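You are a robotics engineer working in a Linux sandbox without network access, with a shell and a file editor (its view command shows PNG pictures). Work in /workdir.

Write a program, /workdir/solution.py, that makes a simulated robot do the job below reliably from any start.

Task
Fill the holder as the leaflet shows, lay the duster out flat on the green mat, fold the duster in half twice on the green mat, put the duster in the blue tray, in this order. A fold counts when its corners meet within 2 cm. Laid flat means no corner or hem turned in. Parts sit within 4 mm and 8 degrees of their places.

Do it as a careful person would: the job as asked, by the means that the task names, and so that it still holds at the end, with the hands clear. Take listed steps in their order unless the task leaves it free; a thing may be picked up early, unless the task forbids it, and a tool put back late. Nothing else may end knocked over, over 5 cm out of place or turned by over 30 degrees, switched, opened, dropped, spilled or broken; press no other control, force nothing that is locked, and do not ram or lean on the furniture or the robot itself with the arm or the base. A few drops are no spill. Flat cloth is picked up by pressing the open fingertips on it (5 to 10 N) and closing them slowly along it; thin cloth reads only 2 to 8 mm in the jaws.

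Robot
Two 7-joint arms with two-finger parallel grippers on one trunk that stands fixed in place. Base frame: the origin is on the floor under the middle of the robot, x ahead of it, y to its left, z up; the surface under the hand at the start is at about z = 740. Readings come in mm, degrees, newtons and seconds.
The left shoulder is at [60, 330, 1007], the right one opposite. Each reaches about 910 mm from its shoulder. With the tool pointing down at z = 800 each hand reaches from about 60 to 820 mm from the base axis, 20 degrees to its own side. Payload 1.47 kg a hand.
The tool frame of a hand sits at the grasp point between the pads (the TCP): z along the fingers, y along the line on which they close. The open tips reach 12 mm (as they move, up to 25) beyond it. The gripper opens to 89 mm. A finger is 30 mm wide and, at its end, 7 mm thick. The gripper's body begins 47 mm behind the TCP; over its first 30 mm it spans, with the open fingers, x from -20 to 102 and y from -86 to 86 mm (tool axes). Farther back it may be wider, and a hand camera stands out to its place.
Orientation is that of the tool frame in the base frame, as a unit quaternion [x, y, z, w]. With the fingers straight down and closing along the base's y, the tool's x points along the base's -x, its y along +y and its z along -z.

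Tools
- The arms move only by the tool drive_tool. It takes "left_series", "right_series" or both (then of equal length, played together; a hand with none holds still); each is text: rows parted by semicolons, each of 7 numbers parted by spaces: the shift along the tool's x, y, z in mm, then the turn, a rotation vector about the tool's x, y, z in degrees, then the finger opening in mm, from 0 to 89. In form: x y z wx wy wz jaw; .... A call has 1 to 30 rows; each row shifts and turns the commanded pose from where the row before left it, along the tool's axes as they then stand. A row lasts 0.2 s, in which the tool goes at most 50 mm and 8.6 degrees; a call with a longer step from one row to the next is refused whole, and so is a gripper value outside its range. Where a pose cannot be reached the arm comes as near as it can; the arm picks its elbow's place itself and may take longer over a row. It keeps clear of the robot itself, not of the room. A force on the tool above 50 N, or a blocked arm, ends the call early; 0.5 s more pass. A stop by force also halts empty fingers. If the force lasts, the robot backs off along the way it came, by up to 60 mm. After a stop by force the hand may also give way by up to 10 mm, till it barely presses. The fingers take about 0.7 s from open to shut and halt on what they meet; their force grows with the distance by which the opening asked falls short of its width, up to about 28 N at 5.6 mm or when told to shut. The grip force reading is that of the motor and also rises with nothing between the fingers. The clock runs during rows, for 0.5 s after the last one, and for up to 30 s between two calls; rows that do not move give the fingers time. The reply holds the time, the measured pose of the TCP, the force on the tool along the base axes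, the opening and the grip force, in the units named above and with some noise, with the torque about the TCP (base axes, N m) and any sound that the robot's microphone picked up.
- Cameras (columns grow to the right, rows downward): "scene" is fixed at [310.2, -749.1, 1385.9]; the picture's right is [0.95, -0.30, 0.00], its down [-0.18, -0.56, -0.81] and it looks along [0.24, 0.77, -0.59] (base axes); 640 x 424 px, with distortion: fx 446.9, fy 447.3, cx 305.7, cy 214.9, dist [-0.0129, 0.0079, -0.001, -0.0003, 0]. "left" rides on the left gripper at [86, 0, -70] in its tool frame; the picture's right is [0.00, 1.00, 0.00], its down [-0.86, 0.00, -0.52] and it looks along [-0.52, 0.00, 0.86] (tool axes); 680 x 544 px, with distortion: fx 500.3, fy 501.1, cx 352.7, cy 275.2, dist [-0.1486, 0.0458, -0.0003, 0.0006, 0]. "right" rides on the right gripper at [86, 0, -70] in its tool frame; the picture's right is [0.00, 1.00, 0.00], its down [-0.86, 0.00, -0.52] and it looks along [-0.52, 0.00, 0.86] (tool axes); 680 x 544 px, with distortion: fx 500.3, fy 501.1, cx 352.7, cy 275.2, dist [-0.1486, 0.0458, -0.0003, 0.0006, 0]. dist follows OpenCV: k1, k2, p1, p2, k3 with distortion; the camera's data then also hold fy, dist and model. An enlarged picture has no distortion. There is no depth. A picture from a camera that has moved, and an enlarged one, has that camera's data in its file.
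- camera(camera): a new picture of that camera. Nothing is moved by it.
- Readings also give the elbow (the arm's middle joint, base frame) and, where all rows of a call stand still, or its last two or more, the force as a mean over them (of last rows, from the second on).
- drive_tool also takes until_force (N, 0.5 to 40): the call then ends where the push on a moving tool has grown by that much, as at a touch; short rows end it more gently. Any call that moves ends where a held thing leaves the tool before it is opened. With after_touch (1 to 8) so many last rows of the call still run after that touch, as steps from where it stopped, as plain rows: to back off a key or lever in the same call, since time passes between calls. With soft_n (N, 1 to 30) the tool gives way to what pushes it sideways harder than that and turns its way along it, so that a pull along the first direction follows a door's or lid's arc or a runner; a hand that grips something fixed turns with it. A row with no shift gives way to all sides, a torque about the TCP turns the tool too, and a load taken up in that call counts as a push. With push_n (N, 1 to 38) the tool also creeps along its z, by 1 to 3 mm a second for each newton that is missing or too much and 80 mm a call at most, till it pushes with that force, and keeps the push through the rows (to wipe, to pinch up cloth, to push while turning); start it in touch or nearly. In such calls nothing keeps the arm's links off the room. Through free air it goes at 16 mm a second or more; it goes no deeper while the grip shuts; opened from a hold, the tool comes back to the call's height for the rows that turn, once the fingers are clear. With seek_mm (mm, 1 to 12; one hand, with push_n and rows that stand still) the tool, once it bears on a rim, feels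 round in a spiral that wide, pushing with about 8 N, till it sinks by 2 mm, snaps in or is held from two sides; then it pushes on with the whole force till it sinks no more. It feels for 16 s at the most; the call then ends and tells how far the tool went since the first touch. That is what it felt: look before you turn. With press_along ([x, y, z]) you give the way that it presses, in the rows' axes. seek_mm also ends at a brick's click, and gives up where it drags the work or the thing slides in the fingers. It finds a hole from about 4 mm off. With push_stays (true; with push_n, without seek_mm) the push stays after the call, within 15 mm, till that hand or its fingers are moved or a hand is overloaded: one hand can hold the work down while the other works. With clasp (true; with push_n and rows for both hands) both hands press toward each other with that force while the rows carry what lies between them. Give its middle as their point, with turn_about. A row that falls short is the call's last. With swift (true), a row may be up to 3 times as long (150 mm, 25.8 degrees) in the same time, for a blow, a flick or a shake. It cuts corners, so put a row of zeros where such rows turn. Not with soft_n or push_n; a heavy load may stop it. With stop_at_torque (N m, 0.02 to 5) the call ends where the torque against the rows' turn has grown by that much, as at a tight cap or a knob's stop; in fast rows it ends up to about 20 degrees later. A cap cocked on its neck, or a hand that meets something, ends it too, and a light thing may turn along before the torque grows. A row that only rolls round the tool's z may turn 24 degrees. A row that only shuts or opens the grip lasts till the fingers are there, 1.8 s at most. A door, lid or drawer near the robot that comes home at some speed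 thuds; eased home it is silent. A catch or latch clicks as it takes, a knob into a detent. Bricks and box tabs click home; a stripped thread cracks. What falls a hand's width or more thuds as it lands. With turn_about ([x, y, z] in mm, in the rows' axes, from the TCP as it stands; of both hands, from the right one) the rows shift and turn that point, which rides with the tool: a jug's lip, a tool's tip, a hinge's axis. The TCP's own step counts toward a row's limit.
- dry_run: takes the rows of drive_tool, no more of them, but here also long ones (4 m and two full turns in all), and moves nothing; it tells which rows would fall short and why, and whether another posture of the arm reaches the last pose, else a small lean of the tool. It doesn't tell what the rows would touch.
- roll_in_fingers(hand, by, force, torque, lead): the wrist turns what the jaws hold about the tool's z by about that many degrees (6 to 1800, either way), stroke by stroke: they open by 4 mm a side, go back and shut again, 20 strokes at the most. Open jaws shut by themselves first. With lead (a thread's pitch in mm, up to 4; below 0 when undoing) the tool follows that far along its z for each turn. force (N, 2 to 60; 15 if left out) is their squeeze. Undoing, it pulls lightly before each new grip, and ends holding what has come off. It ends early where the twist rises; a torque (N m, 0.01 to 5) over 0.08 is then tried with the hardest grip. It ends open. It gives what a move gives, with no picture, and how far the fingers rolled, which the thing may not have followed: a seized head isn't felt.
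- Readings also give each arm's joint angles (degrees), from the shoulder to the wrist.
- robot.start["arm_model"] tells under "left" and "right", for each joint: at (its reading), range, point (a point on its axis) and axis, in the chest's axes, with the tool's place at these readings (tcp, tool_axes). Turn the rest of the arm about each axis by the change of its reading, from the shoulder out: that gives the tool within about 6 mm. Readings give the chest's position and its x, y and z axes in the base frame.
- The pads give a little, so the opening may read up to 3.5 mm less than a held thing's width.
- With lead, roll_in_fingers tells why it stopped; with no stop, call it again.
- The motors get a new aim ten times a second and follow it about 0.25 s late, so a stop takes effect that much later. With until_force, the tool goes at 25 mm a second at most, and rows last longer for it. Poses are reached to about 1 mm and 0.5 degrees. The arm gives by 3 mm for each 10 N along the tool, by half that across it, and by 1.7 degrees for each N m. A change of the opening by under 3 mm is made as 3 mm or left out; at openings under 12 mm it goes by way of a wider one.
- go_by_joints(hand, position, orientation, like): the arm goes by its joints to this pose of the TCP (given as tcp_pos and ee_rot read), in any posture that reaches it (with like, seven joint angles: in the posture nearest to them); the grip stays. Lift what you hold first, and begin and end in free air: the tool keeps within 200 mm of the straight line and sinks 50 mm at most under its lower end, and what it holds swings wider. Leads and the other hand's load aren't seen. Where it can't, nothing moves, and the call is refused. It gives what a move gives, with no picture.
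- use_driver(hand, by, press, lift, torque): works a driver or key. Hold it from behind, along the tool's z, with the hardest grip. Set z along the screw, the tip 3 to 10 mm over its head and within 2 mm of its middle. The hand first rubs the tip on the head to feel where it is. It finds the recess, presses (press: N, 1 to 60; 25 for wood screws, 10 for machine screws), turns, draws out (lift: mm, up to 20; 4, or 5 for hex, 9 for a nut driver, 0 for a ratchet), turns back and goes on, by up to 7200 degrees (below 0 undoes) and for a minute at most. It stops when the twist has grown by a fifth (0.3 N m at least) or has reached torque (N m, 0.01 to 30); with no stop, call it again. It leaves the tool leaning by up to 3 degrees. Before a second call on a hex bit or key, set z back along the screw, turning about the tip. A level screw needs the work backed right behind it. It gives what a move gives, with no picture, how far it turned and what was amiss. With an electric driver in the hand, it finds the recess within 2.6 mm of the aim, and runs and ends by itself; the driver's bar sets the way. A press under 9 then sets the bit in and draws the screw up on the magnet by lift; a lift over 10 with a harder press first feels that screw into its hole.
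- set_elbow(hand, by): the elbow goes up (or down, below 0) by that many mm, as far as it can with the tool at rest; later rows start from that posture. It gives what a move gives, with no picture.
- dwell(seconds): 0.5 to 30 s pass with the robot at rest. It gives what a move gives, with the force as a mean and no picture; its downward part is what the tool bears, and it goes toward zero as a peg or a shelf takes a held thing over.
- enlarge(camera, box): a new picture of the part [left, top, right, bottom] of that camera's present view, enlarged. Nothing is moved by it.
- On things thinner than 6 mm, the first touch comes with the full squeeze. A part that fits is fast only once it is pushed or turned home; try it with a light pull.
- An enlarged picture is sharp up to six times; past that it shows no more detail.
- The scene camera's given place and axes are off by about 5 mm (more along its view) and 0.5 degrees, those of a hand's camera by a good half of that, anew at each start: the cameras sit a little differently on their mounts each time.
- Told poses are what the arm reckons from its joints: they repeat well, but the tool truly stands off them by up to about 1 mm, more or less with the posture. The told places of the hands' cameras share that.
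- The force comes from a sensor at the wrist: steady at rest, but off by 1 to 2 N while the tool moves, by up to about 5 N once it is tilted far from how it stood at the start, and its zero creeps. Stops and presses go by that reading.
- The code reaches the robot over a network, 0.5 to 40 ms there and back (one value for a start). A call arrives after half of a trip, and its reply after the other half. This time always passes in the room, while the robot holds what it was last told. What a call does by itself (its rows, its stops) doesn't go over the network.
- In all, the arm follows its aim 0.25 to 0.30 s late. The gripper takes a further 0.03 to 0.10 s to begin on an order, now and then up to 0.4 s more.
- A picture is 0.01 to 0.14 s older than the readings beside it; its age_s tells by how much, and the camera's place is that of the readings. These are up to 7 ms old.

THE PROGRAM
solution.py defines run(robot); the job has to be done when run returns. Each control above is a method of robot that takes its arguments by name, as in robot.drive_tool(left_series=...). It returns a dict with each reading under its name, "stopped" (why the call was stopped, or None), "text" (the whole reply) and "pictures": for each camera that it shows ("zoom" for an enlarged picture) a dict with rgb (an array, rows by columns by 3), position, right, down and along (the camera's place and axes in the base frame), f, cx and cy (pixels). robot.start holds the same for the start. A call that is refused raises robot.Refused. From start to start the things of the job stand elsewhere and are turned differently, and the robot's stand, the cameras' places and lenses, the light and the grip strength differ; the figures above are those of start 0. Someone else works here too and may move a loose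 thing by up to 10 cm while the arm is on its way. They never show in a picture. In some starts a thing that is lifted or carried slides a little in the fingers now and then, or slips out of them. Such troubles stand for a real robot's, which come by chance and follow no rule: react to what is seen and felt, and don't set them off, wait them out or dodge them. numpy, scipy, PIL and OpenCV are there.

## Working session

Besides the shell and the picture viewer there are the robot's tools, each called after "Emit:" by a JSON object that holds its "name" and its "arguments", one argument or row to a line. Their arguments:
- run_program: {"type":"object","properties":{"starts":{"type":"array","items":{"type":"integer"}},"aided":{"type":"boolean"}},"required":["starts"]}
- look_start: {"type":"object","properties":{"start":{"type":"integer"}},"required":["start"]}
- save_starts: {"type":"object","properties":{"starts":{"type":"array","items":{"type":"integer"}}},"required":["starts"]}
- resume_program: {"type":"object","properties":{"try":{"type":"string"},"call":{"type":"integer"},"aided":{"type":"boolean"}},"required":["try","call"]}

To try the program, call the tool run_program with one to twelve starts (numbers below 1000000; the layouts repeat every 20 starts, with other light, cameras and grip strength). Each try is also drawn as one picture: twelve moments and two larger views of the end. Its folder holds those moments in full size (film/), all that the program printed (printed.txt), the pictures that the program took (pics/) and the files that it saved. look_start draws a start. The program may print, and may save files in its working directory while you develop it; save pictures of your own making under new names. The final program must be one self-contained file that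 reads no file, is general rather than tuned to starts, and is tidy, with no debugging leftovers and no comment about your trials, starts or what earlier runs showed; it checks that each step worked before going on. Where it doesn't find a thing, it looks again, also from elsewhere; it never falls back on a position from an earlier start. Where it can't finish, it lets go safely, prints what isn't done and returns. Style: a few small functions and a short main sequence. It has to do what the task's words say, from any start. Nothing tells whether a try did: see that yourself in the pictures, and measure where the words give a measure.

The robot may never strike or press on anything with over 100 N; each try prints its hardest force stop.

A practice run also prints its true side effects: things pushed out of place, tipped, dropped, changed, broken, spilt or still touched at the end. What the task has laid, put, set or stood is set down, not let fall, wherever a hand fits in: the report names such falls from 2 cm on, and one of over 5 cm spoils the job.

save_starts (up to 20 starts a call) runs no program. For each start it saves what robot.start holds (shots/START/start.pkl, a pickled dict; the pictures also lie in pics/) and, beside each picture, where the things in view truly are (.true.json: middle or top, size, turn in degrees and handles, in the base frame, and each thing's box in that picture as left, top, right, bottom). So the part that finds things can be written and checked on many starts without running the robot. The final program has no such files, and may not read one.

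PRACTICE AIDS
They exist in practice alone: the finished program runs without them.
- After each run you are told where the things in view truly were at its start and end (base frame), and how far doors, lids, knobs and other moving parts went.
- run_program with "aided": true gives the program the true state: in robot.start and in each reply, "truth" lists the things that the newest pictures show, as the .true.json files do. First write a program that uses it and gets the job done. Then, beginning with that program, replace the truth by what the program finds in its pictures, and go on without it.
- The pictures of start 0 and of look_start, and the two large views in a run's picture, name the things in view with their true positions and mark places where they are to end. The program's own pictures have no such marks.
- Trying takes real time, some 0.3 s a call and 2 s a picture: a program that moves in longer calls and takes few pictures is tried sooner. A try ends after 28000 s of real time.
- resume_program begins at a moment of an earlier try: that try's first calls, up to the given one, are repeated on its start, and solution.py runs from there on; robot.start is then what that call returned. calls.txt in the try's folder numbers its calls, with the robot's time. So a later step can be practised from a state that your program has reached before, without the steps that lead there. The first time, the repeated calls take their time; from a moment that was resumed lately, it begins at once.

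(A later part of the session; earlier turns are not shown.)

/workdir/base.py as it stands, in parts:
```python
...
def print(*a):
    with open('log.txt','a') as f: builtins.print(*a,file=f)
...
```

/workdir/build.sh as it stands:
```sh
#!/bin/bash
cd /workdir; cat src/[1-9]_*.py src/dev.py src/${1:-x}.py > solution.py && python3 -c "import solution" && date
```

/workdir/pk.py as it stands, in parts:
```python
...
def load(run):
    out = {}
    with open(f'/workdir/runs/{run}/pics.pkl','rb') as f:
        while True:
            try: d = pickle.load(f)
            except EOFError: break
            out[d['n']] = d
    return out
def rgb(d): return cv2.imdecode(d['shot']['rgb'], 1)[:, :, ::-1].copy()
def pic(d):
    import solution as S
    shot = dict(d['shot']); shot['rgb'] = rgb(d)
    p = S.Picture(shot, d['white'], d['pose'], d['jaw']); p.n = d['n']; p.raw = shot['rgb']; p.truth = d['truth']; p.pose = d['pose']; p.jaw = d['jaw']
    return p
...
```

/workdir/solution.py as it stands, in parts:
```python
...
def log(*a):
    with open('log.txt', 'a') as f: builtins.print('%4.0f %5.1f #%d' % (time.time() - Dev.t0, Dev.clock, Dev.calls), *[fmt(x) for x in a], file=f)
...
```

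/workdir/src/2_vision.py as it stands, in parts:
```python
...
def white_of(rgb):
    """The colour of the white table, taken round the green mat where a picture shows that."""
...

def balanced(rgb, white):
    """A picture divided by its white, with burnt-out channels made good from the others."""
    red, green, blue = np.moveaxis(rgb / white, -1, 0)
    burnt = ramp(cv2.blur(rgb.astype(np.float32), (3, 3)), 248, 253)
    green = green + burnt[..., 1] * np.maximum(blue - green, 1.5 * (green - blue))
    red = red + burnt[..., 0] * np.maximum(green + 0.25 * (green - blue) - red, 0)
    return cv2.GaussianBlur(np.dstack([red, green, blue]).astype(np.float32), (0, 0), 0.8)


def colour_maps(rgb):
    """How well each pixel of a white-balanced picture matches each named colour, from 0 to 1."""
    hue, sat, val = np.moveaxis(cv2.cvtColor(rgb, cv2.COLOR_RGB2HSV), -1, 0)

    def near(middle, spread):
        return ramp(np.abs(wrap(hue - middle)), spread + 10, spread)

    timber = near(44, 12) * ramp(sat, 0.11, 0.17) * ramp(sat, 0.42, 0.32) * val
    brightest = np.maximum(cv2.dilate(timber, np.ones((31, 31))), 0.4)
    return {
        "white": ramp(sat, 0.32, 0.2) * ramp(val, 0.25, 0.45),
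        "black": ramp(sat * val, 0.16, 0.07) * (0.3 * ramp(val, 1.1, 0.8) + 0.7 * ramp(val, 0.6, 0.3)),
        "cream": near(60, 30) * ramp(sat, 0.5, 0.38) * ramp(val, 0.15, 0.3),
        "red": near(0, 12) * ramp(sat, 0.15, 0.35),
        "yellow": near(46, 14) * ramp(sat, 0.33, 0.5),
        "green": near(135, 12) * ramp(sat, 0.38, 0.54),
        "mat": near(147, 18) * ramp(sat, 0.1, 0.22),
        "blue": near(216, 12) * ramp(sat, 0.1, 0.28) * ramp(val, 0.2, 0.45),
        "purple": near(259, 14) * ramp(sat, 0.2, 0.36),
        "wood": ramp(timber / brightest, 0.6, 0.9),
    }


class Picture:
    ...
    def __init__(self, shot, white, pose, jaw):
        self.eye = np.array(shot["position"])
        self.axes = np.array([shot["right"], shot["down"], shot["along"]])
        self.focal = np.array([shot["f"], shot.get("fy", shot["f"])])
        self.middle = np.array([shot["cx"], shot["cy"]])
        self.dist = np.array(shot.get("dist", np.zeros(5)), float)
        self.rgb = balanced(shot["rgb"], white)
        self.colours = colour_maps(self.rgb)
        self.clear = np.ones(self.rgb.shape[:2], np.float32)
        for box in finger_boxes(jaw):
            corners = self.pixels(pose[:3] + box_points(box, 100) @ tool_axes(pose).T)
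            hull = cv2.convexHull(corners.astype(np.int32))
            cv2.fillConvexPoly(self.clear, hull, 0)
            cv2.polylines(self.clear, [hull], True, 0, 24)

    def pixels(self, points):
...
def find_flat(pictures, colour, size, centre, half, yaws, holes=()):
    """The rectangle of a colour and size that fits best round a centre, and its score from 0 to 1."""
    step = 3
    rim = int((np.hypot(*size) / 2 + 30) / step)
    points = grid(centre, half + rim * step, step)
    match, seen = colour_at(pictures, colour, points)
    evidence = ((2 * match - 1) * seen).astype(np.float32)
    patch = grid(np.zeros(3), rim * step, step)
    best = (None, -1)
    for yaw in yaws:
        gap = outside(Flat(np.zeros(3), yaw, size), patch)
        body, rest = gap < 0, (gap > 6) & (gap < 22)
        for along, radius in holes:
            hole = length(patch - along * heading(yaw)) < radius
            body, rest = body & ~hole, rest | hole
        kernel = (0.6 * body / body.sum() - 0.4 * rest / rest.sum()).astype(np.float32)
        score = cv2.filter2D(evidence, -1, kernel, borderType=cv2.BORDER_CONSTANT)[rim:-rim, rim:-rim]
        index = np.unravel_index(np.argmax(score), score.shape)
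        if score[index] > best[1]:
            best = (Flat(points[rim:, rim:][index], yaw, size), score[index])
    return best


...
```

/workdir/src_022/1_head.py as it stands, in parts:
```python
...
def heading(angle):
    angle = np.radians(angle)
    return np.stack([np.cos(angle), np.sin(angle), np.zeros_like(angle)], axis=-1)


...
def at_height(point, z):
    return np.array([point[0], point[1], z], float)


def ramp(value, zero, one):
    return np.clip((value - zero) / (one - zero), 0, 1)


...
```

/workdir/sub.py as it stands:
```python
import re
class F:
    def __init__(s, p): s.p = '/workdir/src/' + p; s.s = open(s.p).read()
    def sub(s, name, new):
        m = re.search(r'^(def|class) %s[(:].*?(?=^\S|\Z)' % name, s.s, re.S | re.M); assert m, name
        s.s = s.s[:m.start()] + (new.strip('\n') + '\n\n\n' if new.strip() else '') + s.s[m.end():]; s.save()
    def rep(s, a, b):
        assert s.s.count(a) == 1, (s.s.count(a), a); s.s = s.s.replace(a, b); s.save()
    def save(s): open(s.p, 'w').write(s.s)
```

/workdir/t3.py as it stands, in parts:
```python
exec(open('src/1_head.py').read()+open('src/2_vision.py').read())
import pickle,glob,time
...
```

```bash
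cd /workdir && python3 - <<'E'
import pk,numpy as np,solution as S,cv2
for r,ns in (('022_start81',(2,4,6,8)),('008_start56',(1,)),('022_start99',(1,))):
  D=pk.load(r); W={D[n]['hand']:S.white_of(pk.rgb(D[n])) for n in (1,2)}; print(W)
  for n in ns:
    D[n]['white']=W[D[n]['hand']]; p=pk.pic(D[n]); h=D[4]['truth']['wooden holder']; c=S.at_height(h['centre'],768)
    pts=np.array([c+a*S.heading(h['yaw'])+b*S.heading(h['yaw']+90) for a in (-66,80) for b in (20,60)])
    px=p.pixels(pts).astype(int); hsv=cv2.cvtColor(p.rgb,cv2.COLOR_RGB2HSV)
    print(n,[(p.raw[v,u].tolist(),[round(float(x),2) for x in hsv[v,u]]) for u,v in px if 0<=u<680 and 0<=v<544])
E
```

```text
{'left': array([212.8, 193. , 169.2]), 'right': array([236.1, 227. , 201.2])}
2 [([255, 255, 227], [48.0, 0.0, 1.13]), ([255, 255, 255], [0.0, 0.0, 1.27]), ([253, 254, 238], [179.97, 0.0, 1.19]), ([255, 255, 255], [0.0, 0.0, 1.27])]
4 [([255, 255, 205], [48.0, 0.24, 1.34]), ([254, 254, 244], [0.0, 0.0, 1.21]), ([255, 255, 219], [48.0, 0.09, 1.19]), ([255, 255, 255], [0.0, 0.0, 1.27])]
6 [([254, 255, 215], [48.0, 0.14, 1.24]), ([254, 255, 250], [0.0, 0.0, 1.24]), ([252, 252, 224], [48.0, 0.01, 1.13]), ([254, 254, 254], [0.0, 0.0, 1.26])]
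8 [([255, 255, 205], [48.0, 0.24, 1.35]), ([255, 255, 216], [48.0, 0.14, 1.24])]
{'left': array([213.8, 198. , 172.9]), 'right': array([171. , 165. , 147.9])}
1 [([237, 214, 160], [50.74, 0.17, 1.1]), ([199, 185, 159], [61.8, 0.0, 0.93]), ([231, 215, 164], [62.28, 0.12, 1.08]), ([190, 172, 148], [25.88, 0.04, 0.89])]
{'left': array([239.3, 225. , 198.6]), 'right': array([181. , 174. , 157.5])}
1 [([255, 255, 212], [48.0, 0.18, 1.29]), ([106, 153, 111], [148.3, 0.35, 0.69]), ([253, 254, 188], [48.0, 0.37, 1.51]), ([93, 140, 98], [146.78, 0.37, 0.63])]
```

```bash
cd /workdir && python3 - <<'E'
from sub import F
f=F('2_vision.py')
f.sub('balanced','')
f.rep('''def colour_maps(rgb):
    """How well each pixel of a white-balanced picture matches each named colour, from 0 to 1."""
''','''def balanced(rgb, white, burnt):
    """A picture divided by its white, with burnt-out channels made good from the others."""
    red, green, blue = np.moveaxis(rgb / white, -1, 0)
    green = green + burnt[..., 1] * np.maximum(blue - green, 0.7 * (green - blue))
    red = red + burnt[..., 0] * np.maximum(green + 0.25 * (green - blue) - red, 0)
    return cv2.GaussianBlur(np.dstack([red, green, blue]).astype(np.float32), (0, 0), 0.8)


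def colour_maps(rgb, glare):
    """How well each pixel of a balanced picture matches each named colour, from 0 to 1."""
''')
f.rep('''    timber = near(44, 12) * ramp(sat, 0.11, 0.17) * ramp(sat, 0.42, 0.32) * val
    brightest = np.maximum(cv2.dilate(timber, np.ones((31, 31))), 0.4)
''','''    timber = near(45, 13) * ramp(sat, 0.1, 0.16) * ramp(sat, 0.42, 0.32) * val
    brightest = np.maximum(cv2.dilate(np.maximum(timber, glare * val), np.ones((31, 31))), 0.4)
''')
f.rep('''ramp(timber / brightest, 0.6, 0.9),''','''np.maximum(ramp(timber / brightest, 0.6, 0.9), 0.65 * glare),''')
f.rep('''        self.rgb = balanced(shot["rgb"], white)
        self.colours = colour_maps(self.rgb)
''','''        burnt = ramp(cv2.blur(shot["rgb"].astype(np.float32), (3, 3)), 248, 253)
        self.rgb = balanced(shot["rgb"], white, burnt)
        self.colours = colour_maps(self.rgb, burnt[..., 1])
''')
f.rep("body, rest = body & ~hole, rest | hole","body, rest = body & ~hole, rest + 4 * hole")
f.rep("0.6 * body / body.sum() - 0.4 * rest","0.55 * body / body.sum() - 0.45 * rest")
E
./build.sh x; python3 t13.py 006_start39 008_start56 022_start8 022_start96 022_start99
```

```text
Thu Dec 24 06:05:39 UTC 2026
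39 1.0 1.0 1.0 1.0 sc 0.77 3.9/0.3 0.81/3 0.91/3 0.89/4 0.70/4 0.85/3
56 0.5 1.0 1.0 1.0 sc 0.72 1.4/0.0 0.79/0 0.82/1 0.83/0 0.66/1 0.79/1
80 1.0 1.0 1.0 1.0 sc 0.72 9.6/0.6 0.69/3 0.83/4 0.80/3 0.58/3 0.80/4
81 1.0 0.6 1.0 0.7 sc 0.43 3.0/-0.2 0.77/2 0.88/2 0.93/1 0.69/1 0.85/2
83 1.0 1.0 1.0 1.0 sc 0.78 1.6/0.2 0.75/1 0.84/1 0.91/1 0.63/1 0.89/0
86 1.0 1.0 1.0 1.0 sc 0.81 4.2/-0.5 0.77/4 0.86/3 0.93/4 0.55/4 0.88/3
87 1.0 1.0 1.0 1.0 sc 0.73 5.4/-0.1 0.75/4 0.83/5 0.87/5 0.63/3 0.79/3
88 1.0 1.0 1.0 1.0 sc 0.79 4.5/-0.1 0.77/3 0.84/2 0.94/2 0.66/3 0.78/4
96 1.0 1.0 1.0 1.0 sc 0.69 4.6/-0.1 0.63/3 0.74/4 0.77/4 0.50/5 0.69/5
99 0.9 1.0 1.0 1.0 sc 0.76 1.2/0.4 0.77/1 0.91/3 0.90/2 0.71/1 0.73/3
```

```bash
cd /workdir && cat t9.py | head -20; grep -n "^PINCH" src_021/5_cloth.py runs/008_start44/solution.py; sed -n '/^def pinch(/,/^def laying_place/p' runs/008_start44/solution.py | head -50; sed -n '/^def plan_spread(/,/^def [a-z_]*(.*cloth/p' runs/008_start44/solution.py | head -75; python3 - <<'E'
import glob,re,numpy as np
for r in sorted(glob.glob('/workdir/runs/022*')):
    s=open(r+'/log.txt').read()
    v=[(float(a),float(b)) for a,b in re.findall(r'open (\S+) top.*\n.*SEEN p\d+ area (\S+)',s)]
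    v=[268*np.sqrt(b/a) for a,b in v if a>0.6]
    if v: print(r[-2:],round(np.median(v)),end='; ')
E
```

```text
import numpy as np, solution as S, t6, cv2, pk
S.log=lambda *a: None
def table(s):
    T = t6.layout(s); t = S.Table()
    t.mat = S.Flat(S.at_height(T['green mat']['centre'],742), 0, S.MAT_SIZE)
    t.holder = S.Flat(S.at_height(T['wooden holder']['centre'],768), T['wooden holder']['yaw'], S.HOLDER_SIZE)
    t.tray = S.Flat(S.at_height(T['blue tray']['centre'],760), T['blue tray']['yaw'], S.TRAY_SIZE)
    t.seated=set(S.PARTS); return t
if __name__=='__main__':
  ims=[]
  for s in range(20):
    t=table(s); p=S.laying_place(t); im=np.full((560,760,3),255,np.uint8)
    def px(q): q=np.array(q)-t.mat.centre; return np.stack([300-q[...,1],370-q[...,0]],-1).astype(np.int32)
    for f,c in ((t.mat,(60,160,90)),(t.tray,(90,120,230)),(S.Flat(p,0,(270,270)),(230,200,30)),(t.holder,(170,140,90))): cv2.fillConvexPoly(im,px(S.corners_of(f)),c)
    for part in S.PARTS: cv2.circle(im,tuple(px(t.hole(part)).tolist()),part.radius,(part.height*2,0,0),-1)
    cv2.putText(im,f'{s}: {t.mat.centre[0]:.0f},{t.mat.centre[1]:.0f}',(10,50),0,1.6,(0,0,0),3); cv2.rectangle(im,(0,0),(759,559),(0,0,0),2); ims.append(im)
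  pk.sheet(ims,5,300,'v/a.jpg')
src_021/5_cloth.py:104:PINCH = 36
runs/008_start44/solution.py:985:PINCH = 36
def pinch(arms, poses, inwards, above=35, jaw=PINCH, force=6):
    """Press the open fingertips on the cloth and close them inward; tell whether every hand holds some."""
    hands = list(poses)
    overs = {hand: shifted(poses[hand], above * UP) if hand in poses else arms.rest_pose(hand) for hand in SIDE}
    arms.travel(overs, 900, jaw=jaw)
    arms.move({hand: shifted(pose, -12 * UP) for hand, pose in poses.items()}, speed=25, until_force=3)
    arms.drive({hand: [[0] * 6 + [jaw]] * 5 for hand in hands}, push_n=force)
    rows = {}
    for hand in hands:
        across = heading(inwards[hand]) @ tool_axes(poses[hand])[:, 1]
        rows[hand] = [[0, across * jaw / 18, 0, 0, 0, 0, width] for width in np.linspace(jaw, 0, 9)[1:]] + [[0] * 7]
    arms.drive(rows, push_n=force)
    arms.shift(hands, 15 * UP, speed=60, jaw=0)
    return holds_cloth(arms, hands)


def holds_cloth(arms, hands):
    return all(arms.opening(hand) > 0.6 for hand in hands)


def release(arms, hands, onward=0 * UP, jaw=24):
    arms.grip(hands, jaw, steps=2)
    arms.move({hand: [shifted(arms.pose(hand), onward + lift * UP) for lift in (8, 70)] for hand in hands}, speed=80)


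def laying_place(table):
def plan_spread(table, corners):
    """The cost, the grasps, their inward bearings and the later yaws of the best way to take two corners."""
    obstacles, place = table.obstacles(), laying_place(table)
    plans = []
    for pair in permutations(corners):
        apart = pair[0].tip - pair[1].tip
        if apart[1] < -0.2 * length(apart):
            continue
        options = []
        for (hand, side), corner in zip(SIDE.items(), pair):
            options.append([])
            line = bearing(-side * apart)
            point = corner.tip + 8 * heading(corner.inward) + 9 * heading(line)
            for flip, turn in product((0, 180), (0, -25, 25, -50, 50)):
                taking, grasp = easy_pose(hand, point, line + flip + turn, obstacles, LEANS)
                putting, end = easy_pose(hand, place + np.array([1, side, 0]) * (DUSTER / 2 - 16), flip + turn - side * 90, obstacles)
                options[-1].append((taking + putting + abs(turn) / 2 + turn_cost(hand, [grasp, end]), grasp, end))
        for left, right in product(*(sorted(option, key=lambda entry: entry[0])[:4] for option in options)):
            cost = left[0] + right[0] + jostle(left[1], right[1]) + jostle(left[2], right[2])
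            plans.append((cost, *(dict(zip(SIDE, both)) for both in ((left[1], right[1]), [corner.inward for corner in pair], (left[2][3], right[2][3])))))
    return min(plans, key=lambda plan: plan[0])


def span(arms):
    return length(fingertips(arms.pose("left")) - fingertips(arms.pose("right")))


def part_hands(arms, by, **options):
    return arms.move({hand: shifted(arms.pose(hand), [0, side * by / 2, 0]) for hand, side in SIDE.items()}, **options)


def spread(arms, table, grasps, inwards, yaws):
    """Lift the duster by two places on its hem, pull it taut and trail it onto the mat."""
    obstacles, place = table.obstacles(), laying_place(table)

    def paths(way, width):
        return {hand: [easy_pose(hand, place + [x, side * width / 2, z], yaws[hand], obstacles)[1] for x, z in way]
                for hand, side in SIDE.items()}

    if not pinch(arms, grasps, inwards):
        return release(arms, SIDE)
    arms.look('left'), arms.look('right')
    arms.shift(SIDE, 130 * UP, speed=130)
    arms.move(paths([(-DUSTER / 2 - 50, DUSTER + 20)], span(arms) - 12), speed=130, settle=2)
    part_hands(arms, 1.45 * DUSTER - span(arms), speed=9, until_force=2)
    log('TAUT', span(arms), arms.opening('left'), arms.opening('right'))
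    part_hands(arms, -4)
    snap(arms, arms.pose('left')[:3] - [0, 120, 150])
    arms.move(paths([(-DUSTER / 2 - 35, DUSTER - 30), (DUSTER / 2 - 60, 25), (DUSTER / 2 - 20, 4)], span(arms)), speed=110)
    release(arms, SIDE, 20 * heading(0))


def hem_beside(cloth, corner, distance):
64 275; 80 274; 83 275; 86 275; 87 277; 88 274; 90 271; 92 276; 93 277; 96 277; 99 274; 
```

```bash
cd /workdir && python3 t9.py
```

```text
(no output)
```

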